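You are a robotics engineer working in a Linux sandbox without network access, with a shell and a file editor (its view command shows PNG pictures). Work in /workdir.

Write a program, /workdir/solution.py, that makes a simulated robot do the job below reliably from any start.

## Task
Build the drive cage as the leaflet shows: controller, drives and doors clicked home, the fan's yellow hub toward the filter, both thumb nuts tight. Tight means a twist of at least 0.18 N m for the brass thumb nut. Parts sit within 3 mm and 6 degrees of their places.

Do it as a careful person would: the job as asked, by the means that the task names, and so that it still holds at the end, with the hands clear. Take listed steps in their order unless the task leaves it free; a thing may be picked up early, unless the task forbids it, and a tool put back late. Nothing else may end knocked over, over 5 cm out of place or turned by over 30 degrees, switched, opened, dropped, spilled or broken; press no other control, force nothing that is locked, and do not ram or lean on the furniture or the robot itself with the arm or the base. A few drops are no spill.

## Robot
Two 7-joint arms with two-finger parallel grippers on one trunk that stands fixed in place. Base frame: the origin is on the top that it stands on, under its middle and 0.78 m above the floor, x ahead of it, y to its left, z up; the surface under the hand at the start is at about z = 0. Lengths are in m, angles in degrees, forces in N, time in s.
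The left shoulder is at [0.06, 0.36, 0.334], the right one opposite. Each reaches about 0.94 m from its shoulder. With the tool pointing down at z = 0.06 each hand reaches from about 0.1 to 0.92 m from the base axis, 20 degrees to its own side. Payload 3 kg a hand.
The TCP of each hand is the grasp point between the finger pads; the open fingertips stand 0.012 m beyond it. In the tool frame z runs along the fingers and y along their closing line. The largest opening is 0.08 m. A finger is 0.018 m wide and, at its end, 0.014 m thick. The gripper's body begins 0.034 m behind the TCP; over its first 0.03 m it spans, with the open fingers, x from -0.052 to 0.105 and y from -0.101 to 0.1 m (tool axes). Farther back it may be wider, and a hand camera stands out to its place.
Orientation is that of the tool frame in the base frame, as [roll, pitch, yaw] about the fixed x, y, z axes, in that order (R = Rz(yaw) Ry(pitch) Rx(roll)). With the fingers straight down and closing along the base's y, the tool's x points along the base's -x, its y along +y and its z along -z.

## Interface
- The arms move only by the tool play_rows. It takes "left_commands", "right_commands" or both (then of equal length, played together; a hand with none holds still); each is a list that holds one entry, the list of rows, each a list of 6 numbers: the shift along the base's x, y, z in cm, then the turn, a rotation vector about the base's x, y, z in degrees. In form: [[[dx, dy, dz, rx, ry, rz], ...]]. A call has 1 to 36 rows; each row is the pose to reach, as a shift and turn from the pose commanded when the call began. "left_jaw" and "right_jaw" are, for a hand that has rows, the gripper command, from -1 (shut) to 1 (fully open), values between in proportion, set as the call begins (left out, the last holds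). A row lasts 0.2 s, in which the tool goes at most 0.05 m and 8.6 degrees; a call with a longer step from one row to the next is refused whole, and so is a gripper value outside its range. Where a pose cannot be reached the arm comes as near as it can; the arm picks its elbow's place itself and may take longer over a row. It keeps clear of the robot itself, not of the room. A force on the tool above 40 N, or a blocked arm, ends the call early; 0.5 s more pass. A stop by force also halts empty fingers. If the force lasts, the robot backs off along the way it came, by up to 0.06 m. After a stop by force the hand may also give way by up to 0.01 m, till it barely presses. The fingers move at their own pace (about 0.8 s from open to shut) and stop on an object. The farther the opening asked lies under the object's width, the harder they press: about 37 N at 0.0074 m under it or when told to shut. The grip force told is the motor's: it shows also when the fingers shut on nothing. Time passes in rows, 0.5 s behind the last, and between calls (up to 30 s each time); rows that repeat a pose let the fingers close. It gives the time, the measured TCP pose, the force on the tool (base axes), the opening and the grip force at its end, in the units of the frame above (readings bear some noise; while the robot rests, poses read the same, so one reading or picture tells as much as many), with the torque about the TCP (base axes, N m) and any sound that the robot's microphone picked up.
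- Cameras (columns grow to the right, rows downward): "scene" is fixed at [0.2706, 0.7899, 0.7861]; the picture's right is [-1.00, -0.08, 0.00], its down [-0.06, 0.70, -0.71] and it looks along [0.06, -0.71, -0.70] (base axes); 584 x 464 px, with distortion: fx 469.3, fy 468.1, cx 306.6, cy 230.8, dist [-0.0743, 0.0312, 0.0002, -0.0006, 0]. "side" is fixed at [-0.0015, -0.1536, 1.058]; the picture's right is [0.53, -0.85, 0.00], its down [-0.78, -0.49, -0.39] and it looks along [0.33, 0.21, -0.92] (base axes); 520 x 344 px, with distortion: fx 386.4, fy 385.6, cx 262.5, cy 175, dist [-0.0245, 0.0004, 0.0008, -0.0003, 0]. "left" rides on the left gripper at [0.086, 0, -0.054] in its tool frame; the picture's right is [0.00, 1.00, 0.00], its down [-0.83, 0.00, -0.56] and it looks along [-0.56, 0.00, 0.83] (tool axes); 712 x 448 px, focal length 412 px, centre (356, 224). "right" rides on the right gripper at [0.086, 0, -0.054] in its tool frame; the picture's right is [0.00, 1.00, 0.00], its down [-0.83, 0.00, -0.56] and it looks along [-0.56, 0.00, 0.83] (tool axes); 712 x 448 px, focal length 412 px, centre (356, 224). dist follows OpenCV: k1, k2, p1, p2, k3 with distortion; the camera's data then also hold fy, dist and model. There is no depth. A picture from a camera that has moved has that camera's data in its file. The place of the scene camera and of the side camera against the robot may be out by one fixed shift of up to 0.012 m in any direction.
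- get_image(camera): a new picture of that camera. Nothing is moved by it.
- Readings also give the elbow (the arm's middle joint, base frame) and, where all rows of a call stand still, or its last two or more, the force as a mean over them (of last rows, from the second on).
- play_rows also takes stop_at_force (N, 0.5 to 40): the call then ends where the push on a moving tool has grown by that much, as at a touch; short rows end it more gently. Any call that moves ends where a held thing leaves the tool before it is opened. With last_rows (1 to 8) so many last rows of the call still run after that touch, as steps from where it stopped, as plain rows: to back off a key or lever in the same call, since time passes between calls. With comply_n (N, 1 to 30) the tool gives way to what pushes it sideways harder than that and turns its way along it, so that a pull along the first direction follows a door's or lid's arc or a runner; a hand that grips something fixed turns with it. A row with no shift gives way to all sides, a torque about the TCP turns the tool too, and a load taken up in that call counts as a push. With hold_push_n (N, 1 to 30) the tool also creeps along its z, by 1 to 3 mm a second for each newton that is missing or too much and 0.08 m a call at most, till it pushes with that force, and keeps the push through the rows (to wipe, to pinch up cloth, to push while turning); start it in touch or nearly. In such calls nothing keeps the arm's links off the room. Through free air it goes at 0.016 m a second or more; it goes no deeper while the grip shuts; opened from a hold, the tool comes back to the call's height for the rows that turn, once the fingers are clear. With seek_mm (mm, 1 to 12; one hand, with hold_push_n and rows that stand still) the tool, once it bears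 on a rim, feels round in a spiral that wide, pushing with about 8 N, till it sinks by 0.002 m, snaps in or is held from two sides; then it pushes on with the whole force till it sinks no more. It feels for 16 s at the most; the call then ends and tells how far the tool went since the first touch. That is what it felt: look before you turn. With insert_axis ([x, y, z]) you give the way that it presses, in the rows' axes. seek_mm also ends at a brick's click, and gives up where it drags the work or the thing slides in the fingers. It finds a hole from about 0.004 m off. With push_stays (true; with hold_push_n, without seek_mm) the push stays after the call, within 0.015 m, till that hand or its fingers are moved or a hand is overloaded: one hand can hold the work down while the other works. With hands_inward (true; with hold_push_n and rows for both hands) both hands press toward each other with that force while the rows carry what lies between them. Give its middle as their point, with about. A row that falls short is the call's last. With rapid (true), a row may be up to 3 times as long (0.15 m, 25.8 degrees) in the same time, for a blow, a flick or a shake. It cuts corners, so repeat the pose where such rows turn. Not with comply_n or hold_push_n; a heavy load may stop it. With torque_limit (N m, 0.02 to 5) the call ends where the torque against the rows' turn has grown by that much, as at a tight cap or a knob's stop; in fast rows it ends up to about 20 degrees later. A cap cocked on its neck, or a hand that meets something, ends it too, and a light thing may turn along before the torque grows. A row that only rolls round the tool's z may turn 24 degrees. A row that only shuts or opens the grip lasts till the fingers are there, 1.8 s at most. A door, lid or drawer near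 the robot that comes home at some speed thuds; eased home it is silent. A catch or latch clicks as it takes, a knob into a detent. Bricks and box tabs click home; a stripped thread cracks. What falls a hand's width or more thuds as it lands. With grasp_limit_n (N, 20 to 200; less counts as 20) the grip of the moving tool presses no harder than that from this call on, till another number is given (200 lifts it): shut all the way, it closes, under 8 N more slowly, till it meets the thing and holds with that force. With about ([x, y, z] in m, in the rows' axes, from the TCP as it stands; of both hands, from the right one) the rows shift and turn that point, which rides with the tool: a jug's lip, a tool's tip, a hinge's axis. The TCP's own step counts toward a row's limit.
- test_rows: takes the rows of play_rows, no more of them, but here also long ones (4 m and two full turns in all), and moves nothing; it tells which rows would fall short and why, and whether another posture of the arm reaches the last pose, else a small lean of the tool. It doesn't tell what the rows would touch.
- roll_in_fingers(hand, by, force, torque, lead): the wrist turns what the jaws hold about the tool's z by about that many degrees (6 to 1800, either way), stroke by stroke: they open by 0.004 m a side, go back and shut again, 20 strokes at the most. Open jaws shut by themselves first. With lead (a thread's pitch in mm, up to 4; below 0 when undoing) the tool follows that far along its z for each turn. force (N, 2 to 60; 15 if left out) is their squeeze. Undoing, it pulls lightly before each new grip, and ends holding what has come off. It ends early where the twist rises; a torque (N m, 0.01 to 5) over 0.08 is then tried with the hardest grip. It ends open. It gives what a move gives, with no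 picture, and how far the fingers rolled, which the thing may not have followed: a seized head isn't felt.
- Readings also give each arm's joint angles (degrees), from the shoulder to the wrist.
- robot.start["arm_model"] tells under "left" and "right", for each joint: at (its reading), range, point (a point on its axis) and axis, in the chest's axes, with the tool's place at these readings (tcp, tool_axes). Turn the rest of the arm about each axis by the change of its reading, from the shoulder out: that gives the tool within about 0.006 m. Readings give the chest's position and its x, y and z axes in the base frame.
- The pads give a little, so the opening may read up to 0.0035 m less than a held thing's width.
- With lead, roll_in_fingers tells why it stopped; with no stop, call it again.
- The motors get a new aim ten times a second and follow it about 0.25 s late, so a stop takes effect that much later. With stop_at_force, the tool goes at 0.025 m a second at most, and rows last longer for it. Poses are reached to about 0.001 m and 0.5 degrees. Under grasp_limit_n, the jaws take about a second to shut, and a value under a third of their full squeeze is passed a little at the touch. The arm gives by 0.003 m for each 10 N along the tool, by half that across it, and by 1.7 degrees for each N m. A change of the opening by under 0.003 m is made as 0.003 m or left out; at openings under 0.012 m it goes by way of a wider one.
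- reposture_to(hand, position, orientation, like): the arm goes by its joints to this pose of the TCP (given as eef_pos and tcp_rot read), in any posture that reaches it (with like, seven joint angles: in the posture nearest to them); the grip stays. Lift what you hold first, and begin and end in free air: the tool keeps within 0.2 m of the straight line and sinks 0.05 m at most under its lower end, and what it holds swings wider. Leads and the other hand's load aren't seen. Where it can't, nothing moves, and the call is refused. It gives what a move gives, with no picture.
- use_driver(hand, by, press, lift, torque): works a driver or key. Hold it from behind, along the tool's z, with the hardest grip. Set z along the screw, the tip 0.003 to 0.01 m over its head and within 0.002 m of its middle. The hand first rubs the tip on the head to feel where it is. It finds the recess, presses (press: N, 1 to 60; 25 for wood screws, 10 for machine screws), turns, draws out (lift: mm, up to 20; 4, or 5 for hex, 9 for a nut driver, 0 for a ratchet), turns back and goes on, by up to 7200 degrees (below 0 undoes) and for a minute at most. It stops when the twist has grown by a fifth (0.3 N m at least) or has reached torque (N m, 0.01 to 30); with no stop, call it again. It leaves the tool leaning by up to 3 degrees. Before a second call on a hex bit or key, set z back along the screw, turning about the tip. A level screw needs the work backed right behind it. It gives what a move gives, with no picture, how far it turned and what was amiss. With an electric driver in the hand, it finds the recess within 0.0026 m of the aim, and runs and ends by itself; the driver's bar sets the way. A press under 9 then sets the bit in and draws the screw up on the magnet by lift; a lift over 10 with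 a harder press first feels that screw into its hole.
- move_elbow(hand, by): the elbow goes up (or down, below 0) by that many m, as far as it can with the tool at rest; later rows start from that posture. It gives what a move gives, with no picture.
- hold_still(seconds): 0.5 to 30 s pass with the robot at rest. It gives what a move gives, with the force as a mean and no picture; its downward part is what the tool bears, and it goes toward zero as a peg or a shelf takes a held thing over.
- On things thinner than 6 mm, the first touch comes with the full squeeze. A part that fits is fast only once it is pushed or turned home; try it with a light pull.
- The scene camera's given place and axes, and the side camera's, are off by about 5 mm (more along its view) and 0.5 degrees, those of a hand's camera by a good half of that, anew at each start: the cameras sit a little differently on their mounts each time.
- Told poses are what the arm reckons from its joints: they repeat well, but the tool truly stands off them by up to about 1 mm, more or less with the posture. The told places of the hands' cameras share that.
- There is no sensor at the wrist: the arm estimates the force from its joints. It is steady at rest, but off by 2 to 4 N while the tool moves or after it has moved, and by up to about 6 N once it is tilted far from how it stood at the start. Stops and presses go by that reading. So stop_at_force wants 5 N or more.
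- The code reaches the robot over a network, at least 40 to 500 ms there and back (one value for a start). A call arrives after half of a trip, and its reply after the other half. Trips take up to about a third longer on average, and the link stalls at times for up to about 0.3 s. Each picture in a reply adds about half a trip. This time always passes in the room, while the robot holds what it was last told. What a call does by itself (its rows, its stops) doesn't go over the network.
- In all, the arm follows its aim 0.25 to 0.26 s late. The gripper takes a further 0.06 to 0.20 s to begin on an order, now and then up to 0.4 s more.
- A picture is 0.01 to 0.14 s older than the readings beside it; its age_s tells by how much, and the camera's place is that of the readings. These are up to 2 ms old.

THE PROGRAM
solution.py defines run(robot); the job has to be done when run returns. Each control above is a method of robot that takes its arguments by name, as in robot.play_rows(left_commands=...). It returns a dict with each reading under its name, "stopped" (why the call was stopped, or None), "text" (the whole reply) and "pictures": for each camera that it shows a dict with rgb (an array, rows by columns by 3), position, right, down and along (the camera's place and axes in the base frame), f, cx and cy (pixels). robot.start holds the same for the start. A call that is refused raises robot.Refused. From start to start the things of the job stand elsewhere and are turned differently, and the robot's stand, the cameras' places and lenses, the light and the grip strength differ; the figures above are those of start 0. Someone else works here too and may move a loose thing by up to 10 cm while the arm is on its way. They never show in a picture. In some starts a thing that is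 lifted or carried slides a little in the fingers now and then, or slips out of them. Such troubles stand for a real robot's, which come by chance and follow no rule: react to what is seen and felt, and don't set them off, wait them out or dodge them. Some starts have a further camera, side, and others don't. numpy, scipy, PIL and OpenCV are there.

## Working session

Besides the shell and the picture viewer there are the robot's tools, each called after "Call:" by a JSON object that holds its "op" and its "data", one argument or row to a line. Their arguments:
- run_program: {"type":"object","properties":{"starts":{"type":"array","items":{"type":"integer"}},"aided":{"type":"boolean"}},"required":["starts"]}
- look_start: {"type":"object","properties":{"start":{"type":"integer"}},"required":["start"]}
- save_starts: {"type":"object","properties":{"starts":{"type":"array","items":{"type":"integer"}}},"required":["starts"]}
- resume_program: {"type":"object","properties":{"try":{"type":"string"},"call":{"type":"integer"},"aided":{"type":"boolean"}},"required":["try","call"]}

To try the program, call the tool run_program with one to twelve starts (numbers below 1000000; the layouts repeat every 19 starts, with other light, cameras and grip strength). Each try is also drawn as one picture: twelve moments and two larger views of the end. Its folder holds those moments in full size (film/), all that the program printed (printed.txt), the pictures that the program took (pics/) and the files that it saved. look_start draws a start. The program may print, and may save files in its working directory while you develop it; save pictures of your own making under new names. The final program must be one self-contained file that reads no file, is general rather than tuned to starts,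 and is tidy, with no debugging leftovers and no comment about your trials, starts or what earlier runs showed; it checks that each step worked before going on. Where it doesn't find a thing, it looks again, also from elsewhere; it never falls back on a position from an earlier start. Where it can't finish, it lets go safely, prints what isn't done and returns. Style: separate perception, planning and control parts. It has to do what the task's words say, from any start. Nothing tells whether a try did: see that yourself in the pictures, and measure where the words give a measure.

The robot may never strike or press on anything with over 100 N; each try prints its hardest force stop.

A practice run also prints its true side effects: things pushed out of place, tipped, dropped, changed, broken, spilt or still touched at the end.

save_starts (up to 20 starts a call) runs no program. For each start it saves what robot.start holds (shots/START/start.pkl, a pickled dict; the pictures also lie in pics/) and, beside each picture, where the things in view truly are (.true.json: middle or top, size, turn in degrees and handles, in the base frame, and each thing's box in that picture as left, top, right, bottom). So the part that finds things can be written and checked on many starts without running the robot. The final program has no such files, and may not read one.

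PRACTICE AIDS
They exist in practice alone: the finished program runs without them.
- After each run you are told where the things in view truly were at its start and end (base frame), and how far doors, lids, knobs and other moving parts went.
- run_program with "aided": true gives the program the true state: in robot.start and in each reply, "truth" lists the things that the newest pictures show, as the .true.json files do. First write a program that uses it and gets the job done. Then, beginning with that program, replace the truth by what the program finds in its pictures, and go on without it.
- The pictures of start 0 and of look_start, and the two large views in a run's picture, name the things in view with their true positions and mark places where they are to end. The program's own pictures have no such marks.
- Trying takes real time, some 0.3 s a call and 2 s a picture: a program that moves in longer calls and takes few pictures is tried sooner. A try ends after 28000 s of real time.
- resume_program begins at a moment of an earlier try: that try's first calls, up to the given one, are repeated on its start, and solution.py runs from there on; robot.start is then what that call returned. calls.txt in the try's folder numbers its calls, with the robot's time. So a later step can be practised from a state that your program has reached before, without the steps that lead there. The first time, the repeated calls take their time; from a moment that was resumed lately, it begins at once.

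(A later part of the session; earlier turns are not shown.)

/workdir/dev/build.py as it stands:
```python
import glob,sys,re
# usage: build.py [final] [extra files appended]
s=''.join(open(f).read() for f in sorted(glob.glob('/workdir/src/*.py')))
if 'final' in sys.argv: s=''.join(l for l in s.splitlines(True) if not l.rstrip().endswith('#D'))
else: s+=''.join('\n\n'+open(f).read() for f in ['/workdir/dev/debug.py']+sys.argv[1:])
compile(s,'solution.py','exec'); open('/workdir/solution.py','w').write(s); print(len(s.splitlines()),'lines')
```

```bash
cd /workdir; for k in 12 17 8 13; do grep -B3 -m1 "COLLISION rows .* load" /tmp/sim_${k}_2.log | cut -c1-200; done; grep -n "def swivelled" -A6 src/*.py; grep -h "pick door" runs/048_start*/log.txt runs/049_start*/log.txt | grep -E "<(30[0-9]|31[0-9]|32[0-9])\.. -(4|5|6|7)[0-9]\.|<2[5-8][0-9]\.. -(19|20|21|22)[0-9]\.|<42[0-9]\.. (9|10)[0-9]\.|<4[5-8][0-9]\.. -2[4-7][0-9]\." | cut -c1-170
```

```text
[281 15] === fill door 22.00
[281 18] pick door right <308.2 -61.1 19.0|79.8 -89.4 -31.1> hold <17.1 0.2 -4.8|-90.1 0.0 90.6> 0.02
[286 18]  swing right 0.00
[291 18]   ## COLLISION rows right load fan rest -4.03 <311.4 -57.5 36.1|180.0 0.0 138.7>
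[310 35] === fill door 22.00
[310 41] pick door right <274.7 -212.9 19.0|-0.8 -89.5 99.5> hold <17.0 5.1 -4.7|90.4 0.2 -110.0> 0.02
[315 41]  swing right 0.00
[320 41]   ## COLLISION rows right load fan rest -4.38 <268.9 -208.9 36.0|-180.0 20.0 8.7>
[613 29] === fill nut 100.00
[613 30] pick nut right <463.7 -256.3 9.1|-11.5 -20.2 20.3> hold <4.0 -2.1 12.6|180.0 23.1 -28.4> 0.04
[619 30]  swing right 0.00
[624 30]   ## COLLISION rows right load bar rest -1.52 <462.9 -256.1 22.5|-180.0 -0.0 -10.1>
[277 38] pick door left <427.7 98.5 10.9|101.5 -89.8 -75.3> hold <17.0 -29.6 -4.8|84.2 29.5 -101.3> 0.03
[281 38]  swing right 0.00
[284 38]  swing left 0.00
[289 38]   ## COLLISION rows left load cage -4.09 <445.0 74.0 27.9|-180.0 10.0 -33.8>
src/a_geometry.py:100:def swivelled(T, degrees, about=None):
src/a_geometry.py-101-    """A pose turned about the vertical through a point, or through its own origin."""
src/a_geometry.py-102-    pivot = shift(*(T[:3, 3] if about is None else about))
src/a_geometry.py-103-    return pivot @ turn("z", degrees) @ inverse(pivot) @ T
src/a_geometry.py-104-
src/a_geometry.py-105-
src/a_geometry.py-106-def tilt_of(T):
[451 547] pick door left <481.7 -279.7 11.0|-160.1 -89.9 74.9> hold <11.0 -18.0 12.0|180.0 -80.0 180.0> 0.04
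[783 735] pick door right <273.9 -212.9 19.0|-0.8 -89.5 99.3> hold <17.0 5.1 -4.7|-90.4 -0.2 70.0> 0.02
```

```bash
cd /workdir; pkill -f sim.py; python3 dev/build.py final && python3 dev/unused.py; awk 'length>120' solution.py | wc -l; cp solution.py dev/solution_final_055.py
```

```text
3068 lines
never used: [('run', 3059)]
undefined: set()
0
```

Call:
{"op": "run_program", "data": {
  "starts": [79,107,74,84,78,115,123]
}}

```text
start 79: the program ran to its end; ended at 1448 s after 630 calls; force stops 1, the hardest at 40 N; side effects: none; picture: runs/055_start79/film.png
truly, at the start (base frame, m): cage fan middle [0.281, -0.347, 0.043], turned -86.0 degrees; dust filter middle [0.35, 0.294, 0.072], turned -55.0 degrees; lock bar middle [0.41, -0.305, 0.019], turned -90.0 degrees; slim drive middle [0.441, 0.167, 0.058], turned -55.0 degrees; slim drive middle [0.423, 0.191, 0.058], turned -55.0 degrees; slim drive middle [0.406, 0.216, 0.058], turned -55.0 degrees; slim drive middle [0.388, 0.24, 0.058], turned -55.0 degrees; bay door middle [0.481, -0.281, 0.011], turned 97.0 degrees; bay door middle [0.138, -0.066, 0.011], turned 7.0 degrees; bay door middle [0.174, -0.249, 0.013], turned 130.0 degrees; bay door middle [0.065, -0.09, 0.011], turned -131.0 degrees; brass thumb nut middle [0.228, -0.436, 0.007], turned 76.0 degrees; brass thumb nut middle [0.485, -0.228, 0.007], turned 30.0 degrees; controller board middle [0.371, 0.264, 0.063], turned -55.0 degrees; drive cage leaflet middle [0.657, 0.051, 0.133], turned -94.0 degrees; lock bar rest middle [0.39, -0.305, 0.008], turned -90.0 degrees
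truly, at the end (base frame, m): cage fan middle [0.29, -0.072, 0.097], turned -90.0 degrees; dust filter middle [0.29, -0.1, 0.084], turned -90.0 degrees; lock bar middle [0.313, -0.02, 0.139], turned -90.0 degrees; slim drive middle [0.29, 0.006, 0.07], turned -90.0 degrees; slim drive middle [0.29, 0.03, 0.07], turned -90.0 degrees; slim drive middle [0.29, -0.018, 0.07], turned -90.0 degrees; slim drive middle [0.29, -0.042, 0.07], turned -90.0 degrees; bay door middle [0.29, 0.03, 0.136], turned -90.0 degrees; bay door middle [0.29, 0.006, 0.136], turned -90.0 degrees; bay door middle [0.29, -0.018, 0.136], turned -90.0 degrees; bay door middle [0.29, -0.042, 0.136], turned -90.0 degrees; brass thumb nut middle [0.312, -0.12, 0.15], turned 86.0 degrees; brass thumb nut middle [0.312, 0.08, 0.15], turned 31.0 degrees; controller board middle [0.29, 0.053, 0.075], turned -90.0 degrees; lock bar rest middle [0.39, -0.305, 0.008], turned -90.0 degrees; push pin middle [0.33, 0.624, 0.025], turned -90.0 degrees
drive: the left arm was stopped: stopped in row 13 (left hand): the held thing left the tool; the commanded pose is now the measured one
The drive cage is built.

start 107: the program ran to its end; ended at 1484 s after 617 calls; force stops 1, the hardest at 40 N; side effects: none; picture: runs/055_start107/film.png
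truly, at the start (base frame, m): cage fan middle [0.265, -0.228, 0.043], turned -90.0 degrees; dust filter middle [0.354, 0.468, 0.072], turned -125.0 degrees; lock bar middle [0.41, -0.155, 0.019], turned -90.0 degrees; slim drive middle [0.265, 0.339, 0.058], turned -125.0 degrees; slim drive middle [0.282, 0.364, 0.058], turned -125.0 degrees; slim drive middle [0.299, 0.389, 0.058], turned -125.0 degrees; slim drive middle [0.316, 0.413, 0.058], turned -125.0 degrees; bay door middle [0.387, 0.074, 0.011], turned 14.0 degrees; bay door middle [0.307, -0.061, 0.02], turned 14.0 degrees; bay door middle [0.178, -0.143, 0.011], turned -10.0 degrees; bay door middle [0.463, -0.121, 0.011], turned -9.0 degrees; brass thumb nut middle [0.526, -0.205, 0.007], turned 146.0 degrees; brass thumb nut middle [0.368, -0.332, 0.007], turned -1.0 degrees; controller board middle [0.333, 0.437, 0.063], turned -125.0 degrees; drive cage leaflet middle [0.616, 0.115, 0.133], turned -90.0 degrees; lock bar rest middle [0.39, -0.155, 0.008], turned -90.0 degrees
truly, at the end (base frame, m): cage fan middle [0.29, 0.078, 0.097], turned -90.0 degrees; dust filter middle [0.29, 0.051, 0.084], turned -90.0 degrees; lock bar middle [0.312, 0.13, 0.139], turned -90.0 degrees; slim drive middle [0.29, 0.108, 0.07], turned -90.0 degrees; slim drive middle [0.29, 0.132, 0.07], turned -90.0 degrees; slim drive middle [0.29, 0.156, 0.07], turned -90.0 degrees; slim drive middle [0.29, 0.18, 0.07], turned -90.0 degrees; bay door middle [0.29, 0.156, 0.136], turned -90.0 degrees; bay door middle [0.29, 0.108, 0.136], turned -90.0 degrees; bay door middle [0.29, 0.132, 0.136], turned -90.0 degrees; bay door middle [0.29, 0.18, 0.136], turned -90.0 degrees; brass thumb nut middle [0.312, 0.23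, 0.15], turned 157.0 degrees; brass thumb nut middle [0.312, 0.03, 0.15], turned -106.0 degrees; controller board middle [0.29, 0.203, 0.075], turned -90.0 degrees; drive rest middle [0.309, 0.403, 0.014], turned -125.0 degrees
The drive cage is built.

start 74: the program ran to its end; ended at 1719 s after 619 calls; force stops 0; side effects: none; picture: runs/055_start74/film.png
truly, at the start (base frame, m): cage fan middle [0.31, -0.347, 0.043], turned -82.0 degrees; dust filter middle [0.241, 0.384, 0.072], turned -91.0 degrees; lock bar middle [0.451, -0.284, 0.019], turned -92.0 degrees; slim drive middle [0.239, 0.228, 0.058], turned -91.0 degrees; slim drive middle [0.239, 0.258, 0.058], turned -91.0 degrees; slim drive middle [0.24, 0.288, 0.058], turned -91.0 degrees; slim drive middle [0.24, 0.318, 0.058], turned -91.0 degrees; bay door middle [0.467, 0.083, 0.011], turned 171.0 degrees; bay door middle [0.219, 0.059, 0.011], turned -115.0 degrees; bay door middle [0.274, -0.212, 0.02], turned 99.0 degrees; bay door middle [0.473, -0.097, 0.011], turned -94.0 degrees; brass thumb nut middle [0.25, -0.123, 0.007], turned -78.0 degrees; brass thumb nut middle [0.52, -0.163, 0.007], turned -91.0 degrees; controller board middle [0.241, 0.348, 0.063], turned -91.0 degrees; drive cage leaflet middle [0.685, 0.005, 0.133], turned -93.0 degrees; lock bar rest middle [0.431, -0.284, 0.008], turned -92.0 degrees
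truly, at the end (base frame, m): cage fan middle [0.34, -0.022, 0.097], turned -90.0 degrees; dust filter middle [0.34, -0.05, 0.084], turned -90.0 degrees; lock bar middle [0.362, 0.03, 0.139], turned -90.0 degrees; slim drive middle [0.34, 0.056, 0.07], turned -90.0 degrees; slim drive middle [0.34, 0.08, 0.07], turned -90.0 degrees; slim drive middle [0.34, 0.008, 0.07], turned -90.0 degrees; slim drive middle [0.34, 0.032, 0.07], turned -90.0 degrees; bay door middle [0.34, 0.032, 0.136], turned -90.0 degrees; bay door middle [0.34, 0.056, 0.136], turned -90.0 degrees; bay door middle [0.34, 0.008, 0.136], turned -91.0 degrees; bay door middle [0.34, 0.08, 0.136], turned -91.0 degrees; brass thumb nut middle [0.362, -0.07, 0.15], turned -74.0 degrees; brass thumb nut middle [0.362, 0.13, 0.15], turned -71.0 degrees; controller board middle [0.34, 0.103, 0.075], turned -90.0 degrees; lock bar rest middle [0.431, -0.284, 0.008], turned -92.0 degrees
door: the right arm was stopped: stopped in row 7 (right hand): the held thing left the tool; the commanded pose is now the measured one
The drive cage is built.

start 84: the program ran to its end; ended at 1657 s after 657 calls; force stops 0; side effects: none; picture: runs/055_start84/film.png
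truly, at the start (base frame, m): cage fan middle [0.381, -0.322, 0.043], turned -85.0 degrees; dust filter middle [0.453, 0.406, 0.072], turned -109.0 degrees; lock bar middle [0.532, -0.25, 0.019], turned -88.0 degrees; slim drive middle [0.402, 0.259, 0.058], turned -109.0 degrees; slim drive middle [0.412, 0.287, 0.058], turned -109.0 degrees; slim drive middle [0.421, 0.315, 0.058], turned -109.0 degrees; slim drive middle [0.431, 0.344, 0.058], turned -109.0 degrees; bay door middle [0.194, -0.066, 0.011], turned -165.0 degrees; bay door middle [0.476, -0.339, 0.019], turned -171.0 degrees; bay door middle [0.506, -0.084, 0.011], turned 107.0 degrees; bay door middle [0.392, -0.43, 0.011], turned -137.0 degrees; brass thumb nut middle [0.437, 0.02, 0.007], turned -26.0 degrees; brass thumb nut middle [0.465, -0.255, 0.01], turned -121.0 degrees; controller board middle [0.441, 0.372, 0.063], turned -109.0 degrees; drive cage leaflet middle [0.69, 0.091, 0.133], turned -85.0 degrees; lock bar rest middle [0.512, -0.251, 0.008], turned -88.0 degrees
truly, at the end (base frame, m): cage fan middle [0.34, -0.022, 0.097], turned -90.0 degrees; dust filter middle [0.34, -0.05, 0.084], turned -90.0 degrees; lock bar middle [0.362, 0.03, 0.139], turned 90.0 degrees; slim drive middle [0.34, 0.056, 0.07], turned -90.0 degrees; slim drive middle [0.34, 0.08, 0.07], turned -90.0 degrees; slim drive middle [0.34, 0.008, 0.07], turned -90.0 degrees; slim drive middle [0.34, 0.032, 0.07], turned -90.0 degrees; bay door middle [0.34, 0.008, 0.136], turned -90.0 degrees; bay door middle [0.34, 0.08, 0.136], turned -90.0 degrees; bay door middle [0.34, 0.032, 0.136], turned -90.0 degrees; bay door middle [0.34, 0.056, 0.136], turned -90.0 degrees; brass thumb nut middle [0.362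, 0.13, 0.15], turned -75.0 degrees; brass thumb nut middle [0.362, -0.07, 0.15], turned -127.0 degrees; controller board middle [0.34, 0.103, 0.075], turned -90.0 degrees; drive rest middle [0.427, 0.332, 0.014], turned -108.0 degrees
door: the right arm was stopped: stopped in row 4 (right hand): the held thing left the tool; the commanded pose is now the measured one
The drive cage is built.

start 78: the program ran to its end; ended at 1496 s after 656 calls; force stops 0; side effects: none; picture: runs/055_start78/film.png
truly, at the start (base frame, m): cage fan middle [0.315, -0.328, 0.043], turned -90.0 degrees; dust filter middle [0.257, 0.396, 0.072], turned -96.0 degrees; lock bar middle [0.458, -0.297, 0.019], turned -88.0 degrees; slim drive middle [0.241, 0.241, 0.058], turned -96.0 degrees; slim drive middle [0.244, 0.271, 0.058], turned -96.0 degrees; slim drive middle [0.247, 0.3, 0.058], turned -96.0 degrees; slim drive middle [0.25, 0.33, 0.058], turned -96.0 degrees; bay door middle [0.233, -0.01, 0.011], turned -96.0 degrees; bay door middle [0.5, -0.073, 0.011], turned 108.0 degrees; bay door middle [0.355, -0.42, 0.011], turned 168.0 degrees; bay door middle [0.193, -0.245, 0.011], turned -90.0 degrees; brass thumb nut middle [0.528, -0.255, 0.007], turned -36.0 degrees; brass thumb nut middle [0.331, -0.113, 0.007], turned 52.0 degrees; controller board middle [0.253, 0.36, 0.063], turned -96.0 degrees; lock bar rest middle [0.438, -0.298, 0.008], turned -88.0 degrees; drive cage leaflet middle [0.709, -0.052, 0.133], turned -96.0 degrees
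truly, at the end (base frame, m): cage fan middle [0.34, -0.022, 0.097], turned -90.0 degrees; dust filter middle [0.34, -0.05, 0.084], turned -90.0 degrees; lock bar middle [0.361, 0.03, 0.139], turned -90.0 degrees; slim drive middle [0.34, 0.032, 0.07], turned -90.0 degrees; slim drive middle [0.34, 0.056, 0.07], turned -90.0 degrees; slim drive middle [0.34, 0.008, 0.07], turned -90.0 degrees; slim drive middle [0.34, 0.08, 0.07], turned -90.0 degrees; bay door middle [0.34, 0.08, 0.136], turned -90.0 degrees; bay door middle [0.34, 0.056, 0.136], turned -90.0 degrees; bay door middle [0.34, 0.032, 0.136], turned -91.0 degrees; bay door middle [0.34, 0.008, 0.136], turned -90.0 degrees; brass thumb nut middle [0.362, 0.13, 0.15], turned -64.0 degrees; brass thumb nut middle [0.362, -0.07, 0.15], turned 57.0 degrees; controller board middle [0.34, 0.103, 0.075], turned -90.0 degrees; lock bar rest middle [0.438, -0.298, 0.008], turned -88.0 degrees
The drive cage is built.

start 115: the program ran to its end; ended at 1498 s after 660 calls; force stops 0; side effects: none; picture: runs/055_start115/film.png
truly, at the start (base frame, m): cage fan middle [0.277, -0.179, 0.043], turned -92.0 degrees; dust filter middle [0.337, 0.574, 0.072], turned -106.0 degrees; lock bar middle [0.41, -0.105, 0.019], turned -90.0 degrees; slim drive middle [0.293, 0.424, 0.058], turned -106.0 degrees; slim drive middle [0.302, 0.453, 0.058], turned -106.0 degrees; slim drive middle [0.31, 0.482, 0.058], turned -106.0 degrees; slim drive middle [0.318, 0.511, 0.058], turned -106.0 degrees; bay door middle [0.565, -0.01, 0.011], turned -155.0 degrees; bay door middle [0.417, 0.232, 0.011], turned -55.0 degrees; bay door middle [0.188, -0.089, 0.011], turned 173.0 degrees;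 bay door middle [0.188, 0.066, 0.011], turned -179.0 degrees; brass thumb nut middle [0.468, 0.127, 0.007], turned 16.0 degrees; brass thumb nut middle [0.135, -0.235, 0.007], turned 66.0 degrees; controller board middle [0.326, 0.539, 0.063], turned -106.0 degrees; drive rest middle [0.315, 0.499, 0.014], turned -106.0 degrees; drive cage leaflet middle [0.651, 0.276, 0.133], turned -91.0 degrees
truly, at the end (base frame, m): cage fan middle [0.29, 0.128, 0.097], turned -90.0 degrees; dust filter middle [0.291, 0.1, 0.084], turned -90.0 degrees; lock bar middle [0.312, 0.18, 0.139], turned -90.0 degrees; slim drive middle [0.29, 0.206, 0.07], turned -90.0 degrees; slim drive middle [0.29, 0.158, 0.07], turned -90.0 degrees; slim drive middle [0.29, 0.182, 0.07], turned -90.0 degrees; slim drive middle [0.29, 0.23, 0.07], turned -90.0 degrees; bay door middle [0.29, 0.23, 0.136], turned -90.0 degrees; bay door middle [0.29, 0.206, 0.136], turned -90.0 degrees; bay door middle [0.29, 0.182, 0.136], turned -90.0 degrees; bay door middle [0.29, 0.158, 0.136], turned -90.0 degrees; brass thumb nut middle [0.312, 0.28, 0.15], turned 11.0 degrees; brass thumb nut middle [0.312, 0.08, 0.15], turned 61.0 degrees; controller board middle [0.29, 0.253, 0.075], turned -90.0 degrees; drive rest middle [0.315, 0.499, 0.014], turned -106.0 degrees; drive cage leaflet middle [0.651, 0.276, 0.133], turned -91.0 degrees
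The drive cage is built.

start 123: the program ran to its end; ended at 1587 s after 681 calls; force stops 2, the hardest at 40 N; side effects: none; picture: runs/055_start123/film.png
truly, at the start (base frame, m): cage fan middle [0.231, -0.291, 0.043], turned -87.0 degrees; dust filter middle [0.361, 0.409, 0.072], turned -98.0 degrees; lock bar middle [0.36, -0.205, 0.019], turned -90.0 degrees; slim drive middle [0.338, 0.255, 0.058], turned -98.0 degrees; slim drive middle [0.343, 0.285, 0.058], turned -98.0 degrees; slim drive middle [0.347, 0.314, 0.058], turned -98.0 degrees; slim drive middle [0.351, 0.344, 0.058], turned -98.0 degrees; bay door middle [0.134, -0.098, 0.011], turned 0.0 degrees; bay door middle [0.388, 0.1, 0.011], turned 51.0 degrees; bay door middle [0.433, -0.225, 0.011], turned 87.0 degrees; bay door middle [0.131, -0.023, 0.011], turned -60.0 degrees; brass thumb nut middle [0.464, -0.175, 0.007], turned 111.0 degrees; brass thumb nut middle [0.397, -0.028, 0.007], turned 98.0 degrees; controller board middle [0.356, 0.373, 0.063], turned -98.0 degrees; drive cage leaflet middle [0.557, 0.077, 0.133], turned -93.0 degrees; drive rest middle [0.35, 0.332, 0.014], turned -98.0 degrees
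truly, at the end (base frame, m): cage fan middle [0.24, 0.028, 0.097], turned -90.0 degrees; dust filter middle [0.24, -0.001, 0.084], turned -90.0 degrees; lock bar middle [0.262, 0.079, 0.139], turned -90.0 degrees; slim drive middle [0.24, 0.082, 0.07], turned -90.0 degrees; slim drive middle [0.24, 0.058, 0.07], turned -90.0 degrees; slim drive middle [0.24, 0.106, 0.07], turned -90.0 degrees; slim drive middle [0.24, 0.13, 0.07], turned -90.0 degrees; bay door middle [0.24, 0.082, 0.136], turned -90.0 degrees; bay door middle [0.24, 0.13, 0.136], turned -90.0 degrees; bay door middle [0.24, 0.106, 0.136], turned -90.0 degrees; bay door middle [0.24, 0.058, 0.136], turned -90.0 degrees; brass thumb nut middle [0.262, -0.02, 0.15], turned 83.0 degrees; brass thumb nut middle [0.262, 0.18, 0.15], turned 76.0 degrees; controller board middle [0.24, 0.153, 0.075], turned -90.0 degrees; drive rest middle [0.35, 0.332, 0.014], turned -98.0 degrees
door: it isn't where it was
The drive cage is built.
```

View /workdir/runs/055_start79/film.png

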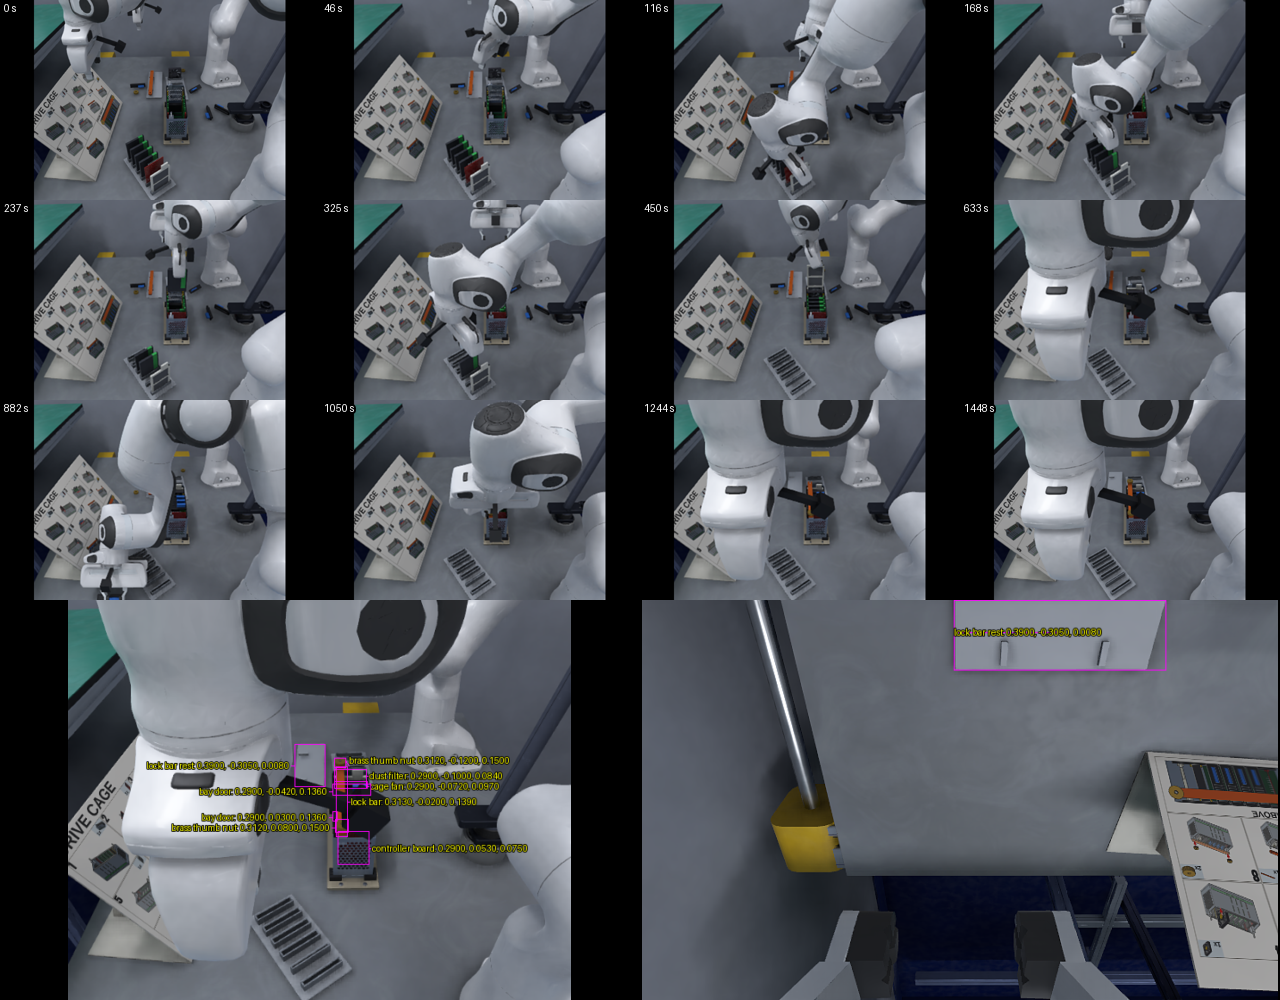

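Call:
{"op": "run_program", "data": {
  "starts": [73,75,80,81,90,91,87]
}}

```text
start 73: the program ran to its end; ended at 1584 s after 628 calls; force stops 0; side effects: none; picture: runs/056_start73/film.png
truly, at the start (base frame, m): cage fan middle [0.335, -0.348, 0.043], turned -85.0 degrees; dust filter middle [0.224, 0.407, 0.072], turned -78.0 degrees; lock bar middle [0.474, -0.221, 0.019], turned -87.0 degrees; slim drive middle [0.257, 0.255, 0.058], turned -78.0 degrees; slim drive middle [0.251, 0.284, 0.058], turned -78.0 degrees; slim drive middle [0.244, 0.313, 0.058], turned -78.0 degrees; slim drive middle [0.238, 0.343, 0.058], turned -78.0 degrees; bay door middle [0.458, -0.06, 0.011], turned -98.0 degrees; bay door middle [0.247, 0.0, 0.011], turned 161.0 degrees; bay door middle [0.273, -0.424, 0.011], turned -28.0 degrees; bay door middle [0.195, -0.137, 0.011], turned 83.0 degrees; brass thumb nut middle [0.434, -0.317, 0.015], turned -96.0 degrees; brass thumb nut middle [0.197, -0.08, 0.007], turned -37.0 degrees; controller board middle [0.232, 0.371, 0.063], turned -78.0 degrees; drive cage leaflet middle [0.712, 0.058, 0.133], turned -91.0 degrees; lock bar rest middle [0.454, -0.222, 0.008], turned -87.0 degrees
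truly, at the end (base frame, m): cage fan middle [0.34, -0.022, 0.097], turned -90.0 degrees; dust filter middle [0.34, -0.05, 0.084], turned -90.0 degrees; lock bar middle [0.362, 0.031, 0.139], turned -90.0 degrees; slim drive middle [0.34, 0.08, 0.07], turned -90.0 degrees; slim drive middle [0.34, 0.056, 0.07], turned -90.0 degrees; slim drive middle [0.34, 0.008, 0.07], turned -90.0 degrees; slim drive middle [0.34, 0.032, 0.07], turned -90.0 degrees; bay door middle [0.34, 0.032, 0.136], turned -90.0 degrees; bay door middle [0.34, 0.08, 0.136], turned -90.0 degrees; bay door middle [0.34, 0.008, 0.136], turned -90.0 degrees; bay door middle [0.34, 0.056, 0.136], turned -90.0 degrees; brass thumb nut middle [0.362, -0.07, 0.15], turned -91.0 degrees; brass thumb nut middle [0.362, 0.13, 0.15], turned -9.0 degrees; controller board middle [0.34, 0.103, 0.075], turned -90.0 degrees; bay door rest middle [0.328, -0.271, 0.01], turned -85.0 degrees
door: no route leads to it
The drive cage is built.

start 75: the program ran to its end; ended at 1505 s after 645 calls; force stops 0; side effects: none; picture: runs/056_start75/film.png
truly, at the start (base frame, m): cage fan middle [0.254, -0.346, 0.043], turned -95.0 degrees; dust filter middle [0.336, 0.34, 0.072], turned -53.0 degrees; lock bar middle [0.46, -0.255, 0.019], turned -90.0 degrees; slim drive middle [0.431, 0.216, 0.058], turned -53.0 degrees; slim drive middle [0.412, 0.24, 0.058], turned -53.0 degrees; slim drive middle [0.394, 0.264, 0.058], turned -53.0 degrees; slim drive middle [0.376, 0.288, 0.058], turned -53.0 degrees; bay door middle [0.528, -0.15, 0.011], turned -157.0 degrees; bay door middle [0.465, 0.064, 0.011], turned 174.0 degrees; bay door middle [0.551, -0.243, 0.011], turned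 -75.0 degrees; bay door middle [0.157, -0.052, 0.011], turned 125.0 degrees; brass thumb nut middle [0.302, -0.434, 0.007], turned -23.0 degrees; brass thumb nut middle [0.434, -0.105, 0.007], turned -142.0 degrees; controller board middle [0.358, 0.311, 0.063], turned -53.0 degrees; drive cage leaflet middle [0.652, 0.143, 0.133], turned -89.0 degrees; drive rest middle [0.383, 0.278, 0.014], turned -53.0 degrees
truly, at the end (base frame, m): cage fan middle [0.34, -0.022, 0.097], turned -90.0 degrees; dust filter middle [0.34, -0.05, 0.084], turned -90.0 degrees; lock bar middle [0.362, 0.03, 0.139], turned -90.0 degrees; slim drive middle [0.34, 0.056, 0.07], turned -90.0 degrees; slim drive middle [0.34, 0.08, 0.07], turned -90.0 degrees; slim drive middle [0.34, 0.032, 0.07], turned -90.0 degrees; slim drive middle [0.34, 0.008, 0.07], turned -90.0 degrees; bay door middle [0.34, 0.056, 0.136], turned -90.0 degrees; bay door middle [0.34, 0.032, 0.136], turned -91.0 degrees; bay door middle [0.34, 0.08, 0.136], turned -90.0 degrees; bay door middle [0.34, 0.008, 0.136], turned -90.0 degrees; brass thumb nut middle [0.362, -0.07, 0.15], turned -33.0 degrees; brass thumb nut middle [0.362, 0.13, 0.15], turned -131.0 degrees; controller board middle [0.34, 0.103, 0.075], turned -90.0 degrees; drive rest middle [0.383, 0.278, 0.014], turned -53.0 degrees; lock bar rest middle [0.44, -0.255, 0.008], turned -90.0 degrees
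The drive cage is built.

start 80: the program ran to its end; ended at 1290 s after 637 calls; force stops 1, the hardest at 40 N; side effects: cage nut0 is still touched; picture: runs/056_start80/film.png
truly, at the start (base frame, m): cage fan middle [0.28, -0.354, 0.043], turned -89.0 degrees; dust filter middle [0.337, 0.36, 0.072], turned -54.0 degrees; lock bar middle [0.432, -0.286, 0.019], turned -102.0 degrees; slim drive middle [0.429, 0.234, 0.058], turned -54.0 degrees; slim drive middle [0.412, 0.259, 0.058], turned -54.0 degrees; slim drive middle [0.394, 0.283, 0.058], turned -54.0 degrees; slim drive middle [0.376, 0.307, 0.058], turned -54.0 degrees; bay door middle [0.157, -0.14, 0.011], turned -51.0 degrees; bay door middle [0.163, 0.016, 0.011], turned 57.0 degrees; bay door middle [0.428, -0.037, 0.011], turned 109.0 degrees; bay door middle [0.408, -0.11, 0.011], turned -75.0 degrees; brass thumb nut middle [0.369, -0.32, 0.015], turned -160.0 degrees; brass thumb nut middle [0.198, -0.067, 0.007], turned 72.0 degrees; controller board middle [0.359, 0.331, 0.063], turned -54.0 degrees; drive cage leaflet middle [0.604, -0.077, 0.133], turned -93.0 degrees; lock bar rest middle [0.413, -0.282, 0.008], turned -102.0 degrees
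truly, at the end (base frame, m): cage fan middle [0.29, -0.022, 0.097], turned -90.0 degrees; dust filter middle [0.29, -0.05, 0.084], turned -90.0 degrees; lock bar middle [0.312, 0.03, 0.139], turned -90.0 degrees; slim drive middle [0.29, 0.056, 0.07], turned -90.0 degrees; slim drive middle [0.29, 0.08, 0.07], turned -90.0 degrees; slim drive middle [0.29, 0.032, 0.07], turned -90.0 degrees; slim drive middle [0.29, 0.008, 0.07], turned -90.0 degrees; bay door middle [0.29, 0.032, 0.136], turned -90.0 degrees; bay door middle [0.29, 0.008, 0.136], turned -90.0 degrees; bay door middle [0.29, 0.056, 0.136], turned -90.0 degrees; bay door middle [0.29, 0.08, 0.136], turned -90.0 degrees; brass thumb nut middle [0.368, -0.32, 0.125], turned -164.0 degrees; brass thumb nut middle [0.198, -0.067, 0.007], turned 72.0 degrees; controller board middle [0.29, 0.103, 0.075], turned -90.0 degrees; lock bar rest middle [0.412, -0.282, 0.008], turned -102.0 degrees; bay door rest middle [0.279, -0.276, 0.01], turned -89.0 degrees
nut: there is no free way for the right arm
nut: there is no free way for the right arm
nut: there is no free way for the right arm
nut: there is no free way for the right arm
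nut: there is no free way for the right arm
nut: there is no free way for the right arm
nut: there is no free way for the right arm
nut: there is no free way for the right arm
nut: there is no free way for the right arm
nut: there is no free way for the right arm
nut: there is no free way for the right arm
nut: there is no free way for the right arm
nut: there is no free way for the right arm
nut: there is no free way for the right arm
Stopped: the nut doesn't go into its place
Not done: nut, nut
Clearing up: there is no room to set it down
Clearing up: there is no room to set it down
Clearing up: there is no room to set it down

start 81: the program ran to its end; ended at 1630 s after 720 calls; force stops 1, the hardest at 40 N; side effects: none; picture: runs/056_start81/film.png
truly, at the start (base frame, m): cage fan middle [0.192, -0.186, 0.043], turned -112.0 degrees; dust filter middle [0.332, 0.502, 0.072], turned -85.0 degrees; lock bar middle [0.447, -0.191, 0.019], turned -104.0 degrees; slim drive middle [0.347, 0.347, 0.058], turned -85.0 degrees; slim drive middle [0.344, 0.377, 0.058], turned -85.0 degrees; slim drive middle [0.341, 0.407, 0.058], turned -85.0 degrees; slim drive middle [0.338, 0.436, 0.058], turned -85.0 degrees; bay door middle [0.568, -0.016, 0.011], turned -52.0 degrees; bay door middle [0.187, -0.101, 0.018], turned 70.0 degrees; bay door middle [0.55, -0.175, 0.011], turned -1.0 degrees; bay door middle [0.185, -0.236, 0.011], turned 61.0 degrees; brass thumb nut middle [0.511, 0.173, 0.007], turned 54.0 degrees; brass thumb nut middle [0.461, 0.122, 0.007], turned 125.0 degrees; controller board middle [0.336, 0.466, 0.063], turned -85.0 degrees; drive cage leaflet middle [0.729, 0.116, 0.133], turned -88.0 degrees; drive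 rest middle [0.339, 0.424, 0.014], turned -85.0 degrees
truly, at the end (base frame, m): cage fan middle [0.34, 0.078, 0.097], turned -90.0 degrees; dust filter middle [0.34, 0.05, 0.084], turned -90.0 degrees; lock bar middle [0.362, 0.13, 0.139], turned -90.0 degrees; slim drive middle [0.34, 0.132, 0.07], turned -90.0 degrees; slim drive middle [0.34, 0.108, 0.07], turned -90.0 degrees; slim drive middle [0.34, 0.18, 0.07], turned -90.0 degrees; slim drive middle [0.34, 0.156, 0.07], turned -90.0 degrees; bay door middle [0.34, 0.156, 0.136], turned -90.0 degrees; bay door middle [0.34, 0.132, 0.136], turned -90.0 degrees; bay door middle [0.34, 0.18, 0.136], turned -90.0 degrees; bay door middle [0.34, 0.108, 0.136], turned -90.0 degrees; brass thumb nut middle [0.362, 0.03, 0.15], turned -7.0 degrees; brass thumb nut middle [0.362, 0.23, 0.15], turned 136.0 degrees; controller board middle [0.34, 0.203, 0.075], turned -90.0 degrees; drive rest middle [0.339, 0.424, 0.014], turned -84.0 degrees
door: the right arm didn't get there: stopped (right hand): the held thing left the tool; the commanded pose is now the measured one
door: it met something on the way down
door: the right arm was stopped: stopped in row 11 (right hand): the held thing left the tool; the commanded pose is now the measured one
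door: the left arm was stopped: stopped in row 6 (left hand): the held thing left the tool; the commanded pose is now the measured one
The drive cage is built.

start 90: the program ran to its end; ended at 1642 s after 683 calls; force stops 2, the hardest at 40 N; side effects: none; picture: runs/056_start90/film.png
truly, at the start (base frame, m): cage fan middle [0.176, -0.206, 0.043], turned -91.0 degrees; dust filter middle [0.261, 0.373, 0.072], turned -80.0 degrees; lock bar middle [0.349, -0.289, 0.019], turned -75.0 degrees; slim drive middle [0.288, 0.219, 0.058], turned -80.0 degrees; slim drive middle [0.283, 0.249, 0.058], turned -80.0 degrees; slim drive middle [0.277, 0.279, 0.058], turned -80.0 degrees; slim drive middle [0.272, 0.308, 0.058], turned -80.0 degrees; bay door middle [0.511, -0.247, 0.011], turned -126.0 degrees; bay door middle [0.046, -0.157, 0.011], turned -74.0 degrees; bay door middle [0.484, -0.159, 0.011], turned 96.0 degrees; bay door middle [0.467, 0.017, 0.011], turned -170.0 degrees; brass thumb nut middle [0.39, 0.001, 0.007], turned 21.0 degrees; brass thumb nut middle [0.467, -0.107, 0.007], turned 157.0 degrees; controller board middle [0.267, 0.337, 0.063], turned -80.0 degrees; drive cage leaflet middle [0.639, 0.115, 0.133], turned -94.0 degrees
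truly, at the end (base frame, m): cage fan middle [0.29, -0.022, 0.097], turned -90.0 degrees; dust filter middle [0.29, -0.05, 0.084], turned -90.0 degrees; lock bar middle [0.312, 0.031, 0.139], turned -90.0 degrees; slim drive middle [0.29, 0.08, 0.07], turned -90.0 degrees; slim drive middle [0.29, 0.056, 0.07], turned -90.0 degrees; slim drive middle [0.29, 0.008, 0.07], turned -90.0 degrees; slim drive middle [0.29, 0.032, 0.07], turned -90.0 degrees; bay door middle [0.29, 0.08, 0.136], turned -90.0 degrees; bay door middle [0.29, 0.008, 0.136], turned -90.0 degrees; bay door middle [0.29, 0.056, 0.136], turned -90.0 degrees; bay door middle [0.29, 0.032, 0.136], turned -90.0 degrees; brass thumb nut middle [0.312, -0.07, 0.15], turned 18.0 degrees; brass thumb nut middle [0.312, 0.13, 0.15], turned -171.0 degrees; controller board middle [0.29, 0.103, 0.075], turned -90.0 degrees; lock bar rest middle [0.329, -0.294, 0.008], turned -75.0 degrees; drive rest middle [0.274, 0.296, 0.014], turned -80.0 degrees
filter: it isn't where it was
door: the left arm didn't get there: stopped (left hand): the held thing left the tool; the commanded pose is now the measured one
door: the left arm was stopped: stopped in row 1 (left hand): the held thing left the tool; the commanded pose is now the measured one
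door: it caught on the way in
door: the left arm was stopped: stopped in row 4 (left hand): the arm was blocked (arm near the robot's body); the commanded pose is now the measured one
The drive cage is built.

start 91: the program ran to its end; ended at 1481 s after 626 calls; force stops 0; side effects: none; picture: runs/056_start91/film.png
truly, at the start (base frame, m): cage fan middle [0.319, -0.315, 0.043], turned -89.0 degrees; dust filter middle [0.296, 0.427, 0.072], turned -115.0 degrees; lock bar middle [0.46, -0.205, 0.019], turned -90.0 degrees; slim drive middle [0.23, 0.285, 0.058], turned -115.0 degrees; slim drive middle [0.242, 0.312, 0.058], turned -115.0 degrees; slim drive middle [0.255, 0.34, 0.058], turned -115.0 degrees; slim drive middle [0.268, 0.367, 0.058], turned -115.0 degrees; bay door middle [0.541, 0.037, 0.011], turned -66.0 degrees; bay door middle [0.512, -0.022, 0.011], turned -88.0 degrees; bay door middle [0.229, -0.16, 0.011], turned 17.0 degrees; bay door middle [0.203, 0.117, 0.011], turned -7.0 degrees; brass thumb nut middle [0.541, -0.093, 0.007], turned 81.0 degrees; brass thumb nut middle [0.537, -0.223, 0.007], turned -149.0 degrees; controller board middle [0.28, 0.393, 0.063], turned -115.0 degrees; drive cage leaflet middle [0.711, 0.158, 0.133], turned -89.0 degrees; lock bar rest middle [0.44, -0.205, 0.008], turned -90.0 degrees
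truly, at the end (base frame, m): cage fan middle [0.34, 0.028, 0.097], turned -90.0 degrees; dust filter middle [0.34, 0.0, 0.084], turned -90.0 degrees; lock bar middle [0.362, 0.08, 0.139], turned -90.0 degrees; slim drive middle [0.34, 0.082, 0.07], turned -90.0 degrees; slim drive middle [0.34, 0.058, 0.07], turned -90.0 degrees; slim drive middle [0.34, 0.106, 0.07], turned -90.0 degrees; slim drive middle [0.34, 0.13, 0.07], turned -90.0 degrees; bay door middle [0.34, 0.082, 0.136], turned -90.0 degrees; bay door middle [0.34, 0.13, 0.136], turned -90.0 degrees; bay door middle [0.34, 0.106, 0.136], turned -90.0 degrees; bay door middle [0.34, 0.058, 0.136], turned -90.0 degrees; brass thumb nut middle [0.362, -0.02, 0.15], turned 89.0 degrees; brass thumb nut middle [0.362, 0.18, 0.15], turned -104.0 degrees; controller board middle [0.34, 0.153, 0.075], turned -90.0 degrees; drive rest middle [0.263, 0.356, 0.014], turned -115.0 degrees
door: the right arm didn't get there: stopped (right hand): the held thing left the tool; the commanded pose is now the measured one
The drive cage is built.

start 87: the program ran to its end; ended at 1587 s after 618 calls; force stops 0; side effects: none; picture: runs/056_start87/film.png
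truly, at the start (base frame, m): cage fan middle [0.144, -0.193, 0.043], turned -122.0 degrees; dust filter middle [0.227, 0.45, 0.072], turned -55.0 degrees; lock bar middle [0.4, -0.148, 0.019], turned -87.0 degrees; slim drive middle [0.316, 0.322, 0.058], turned -55.0 degrees; slim drive middle [0.299, 0.346, 0.058], turned -55.0 degrees; slim drive middle [0.282, 0.371, 0.058], turned -55.0 degrees; slim drive middle [0.265, 0.395, 0.058], turned -55.0 degrees; bay door middle [0.452, 0.162, 0.011], turned 92.0 degrees; bay door middle [0.508, -0.27, 0.011], turned -28.0 degrees; bay door middle [0.107, -0.095, 0.011], turned 14.0 degrees; bay door middle [0.546, -0.038, 0.011], turned 22.0 degrees; brass thumb nut middle [0.477, -0.028, 0.007], turned 27.0 degrees; brass thumb nut middle [0.272, -0.323, 0.007], turned -36.0 degrees; controller board middle [0.248, 0.42, 0.063], turned -55.0 degrees; drive cage leaflet middle [0.665, 0.265, 0.133], turned -80.0 degrees; lock bar rest middle [0.38, -0.149, 0.008], turned -87.0 degrees
truly, at the end (base frame, m): cage fan middle [0.34, 0.078, 0.097], turned -90.0 degrees; dust filter middle [0.34, 0.05, 0.084], turned -90.0 degrees; lock bar middle [0.363, 0.13, 0.139], turned -90.0 degrees; slim drive middle [0.34, 0.18, 0.07], turned -90.0 degrees; slim drive middle [0.34, 0.108, 0.07], turned -90.0 degrees; slim drive middle [0.34, 0.132, 0.07], turned -90.0 degrees; slim drive middle [0.34, 0.156, 0.07], turned -90.0 degrees; bay door middle [0.34, 0.132, 0.136], turned -90.0 degrees; bay door middle [0.34, 0.18, 0.136], turned -90.0 degrees; bay door middle [0.34, 0.108, 0.136], turned -90.0 degrees; bay door middle [0.34, 0.156, 0.136], turned -90.0 degrees; brass thumb nut middle [0.362, 0.23, 0.15],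 turned 24.0 degrees; brass thumb nut middle [0.362, 0.03, 0.15], turned 10.0 degrees; controller board middle [0.34, 0.203, 0.075], turned -90.0 degrees; drive rest middle [0.272, 0.386, 0.014], turned -55.0 degrees
door: it isn't where it was
The drive cage is built.
```

```bash
cd /workdir; ls runs/056_start80 runs/056_start80/film; tail -40 runs/056_start80/calls.txt; cat runs/056_start80/printed.txt | tail -40; wc -l src/*.py
```

```text
runs/056_start80:
calls.txt
film
film.png
pics
printed.txt
solution.py

runs/056_start80/film:
00_0s.png
01_49s.png
02_118s.png
03_157s.png
04_225s.png
05_310s.png
06_425s.png
07_591s.png
08_827s.png
09_966s.png
10_1130s.png
11_1290s.png
596 1195.0 s play_rows
597 1196.6 s play_rows
598 1198.5 s play_rows
599 1202.3 s play_rows
600 1203.9 s play_rows
601 1205.8 s play_rows
602 1209.7 s play_rows
603 1211.2 s play_rows
604 1213.2 s play_rows
605 1217.0 s play_rows
606 1218.6 s play_rows
607 1220.5 s play_rows
608 1224.4 s play_rows
609 1225.9 s play_rows
610 1227.9 s play_rows
611 1231.7 s play_rows
612 1233.3 s play_rows
613 1235.3 s play_rows
614 1239.2 s play_rows
615 1240.7 s play_rows
616 1242.7 s play_rows
617 1246.5 s play_rows
618 1248.0 s play_rows
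619 1250.0 s play_rows
620 1253.8 s play_rows
621 1255.3 s play_rows
622 1257.3 s play_rows
623 1261.2 s play_rows
624 1262.8 s play_rows
625 1264.7 s play_rows
626 1268.5 s play_rows
627 1270.1 s play_rows
628 1272.1 s play_rows
629 1275.9 s play_rows
630 1277.3 s play_rows
631 1279.3 s play_rows
632 1283.1 s play_rows
633 1284.6 s play_rows
634 1286.5 s play_rows
635 1290.4 s play_rows
nut: there is no free way for the right arm
nut: there is no free way for the right arm
nut: there is no free way for the right arm
nut: there is no free way for the right arm
nut: there is no free way for the right arm
nut: there is no free way for the right arm
nut: there is no free way for the right arm
nut: there is no free way for the right arm
nut: there is no free way for the right arm
nut: there is no free way for the right arm
nut: there is no free way for the right arm
nut: there is no free way for the right arm
nut: there is no free way for the right arm
nut: there is no free way for the right arm
Stopped: the nut doesn't go into its place
Not done: nut, nut
Clearing up: there is no room to set it down
Clearing up: there is no room to set it down
Clearing up: there is no room to set it down
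   290 src/a_geometry.py
   112 src/b_shapes.py
   239 src/c_edges.py
   224 src/d_search.py
   132 src/d_tumbled.py
   225 src/e_scene.py
   164 src/e_view.py
   110 src/f_kinematics.py
    64 src/g_clearance.py
   181 src/h_grasps.py
   537 src/i_planner.py
   268 src/j_motion.py
   563 src/k_job.py
  3109 total
```

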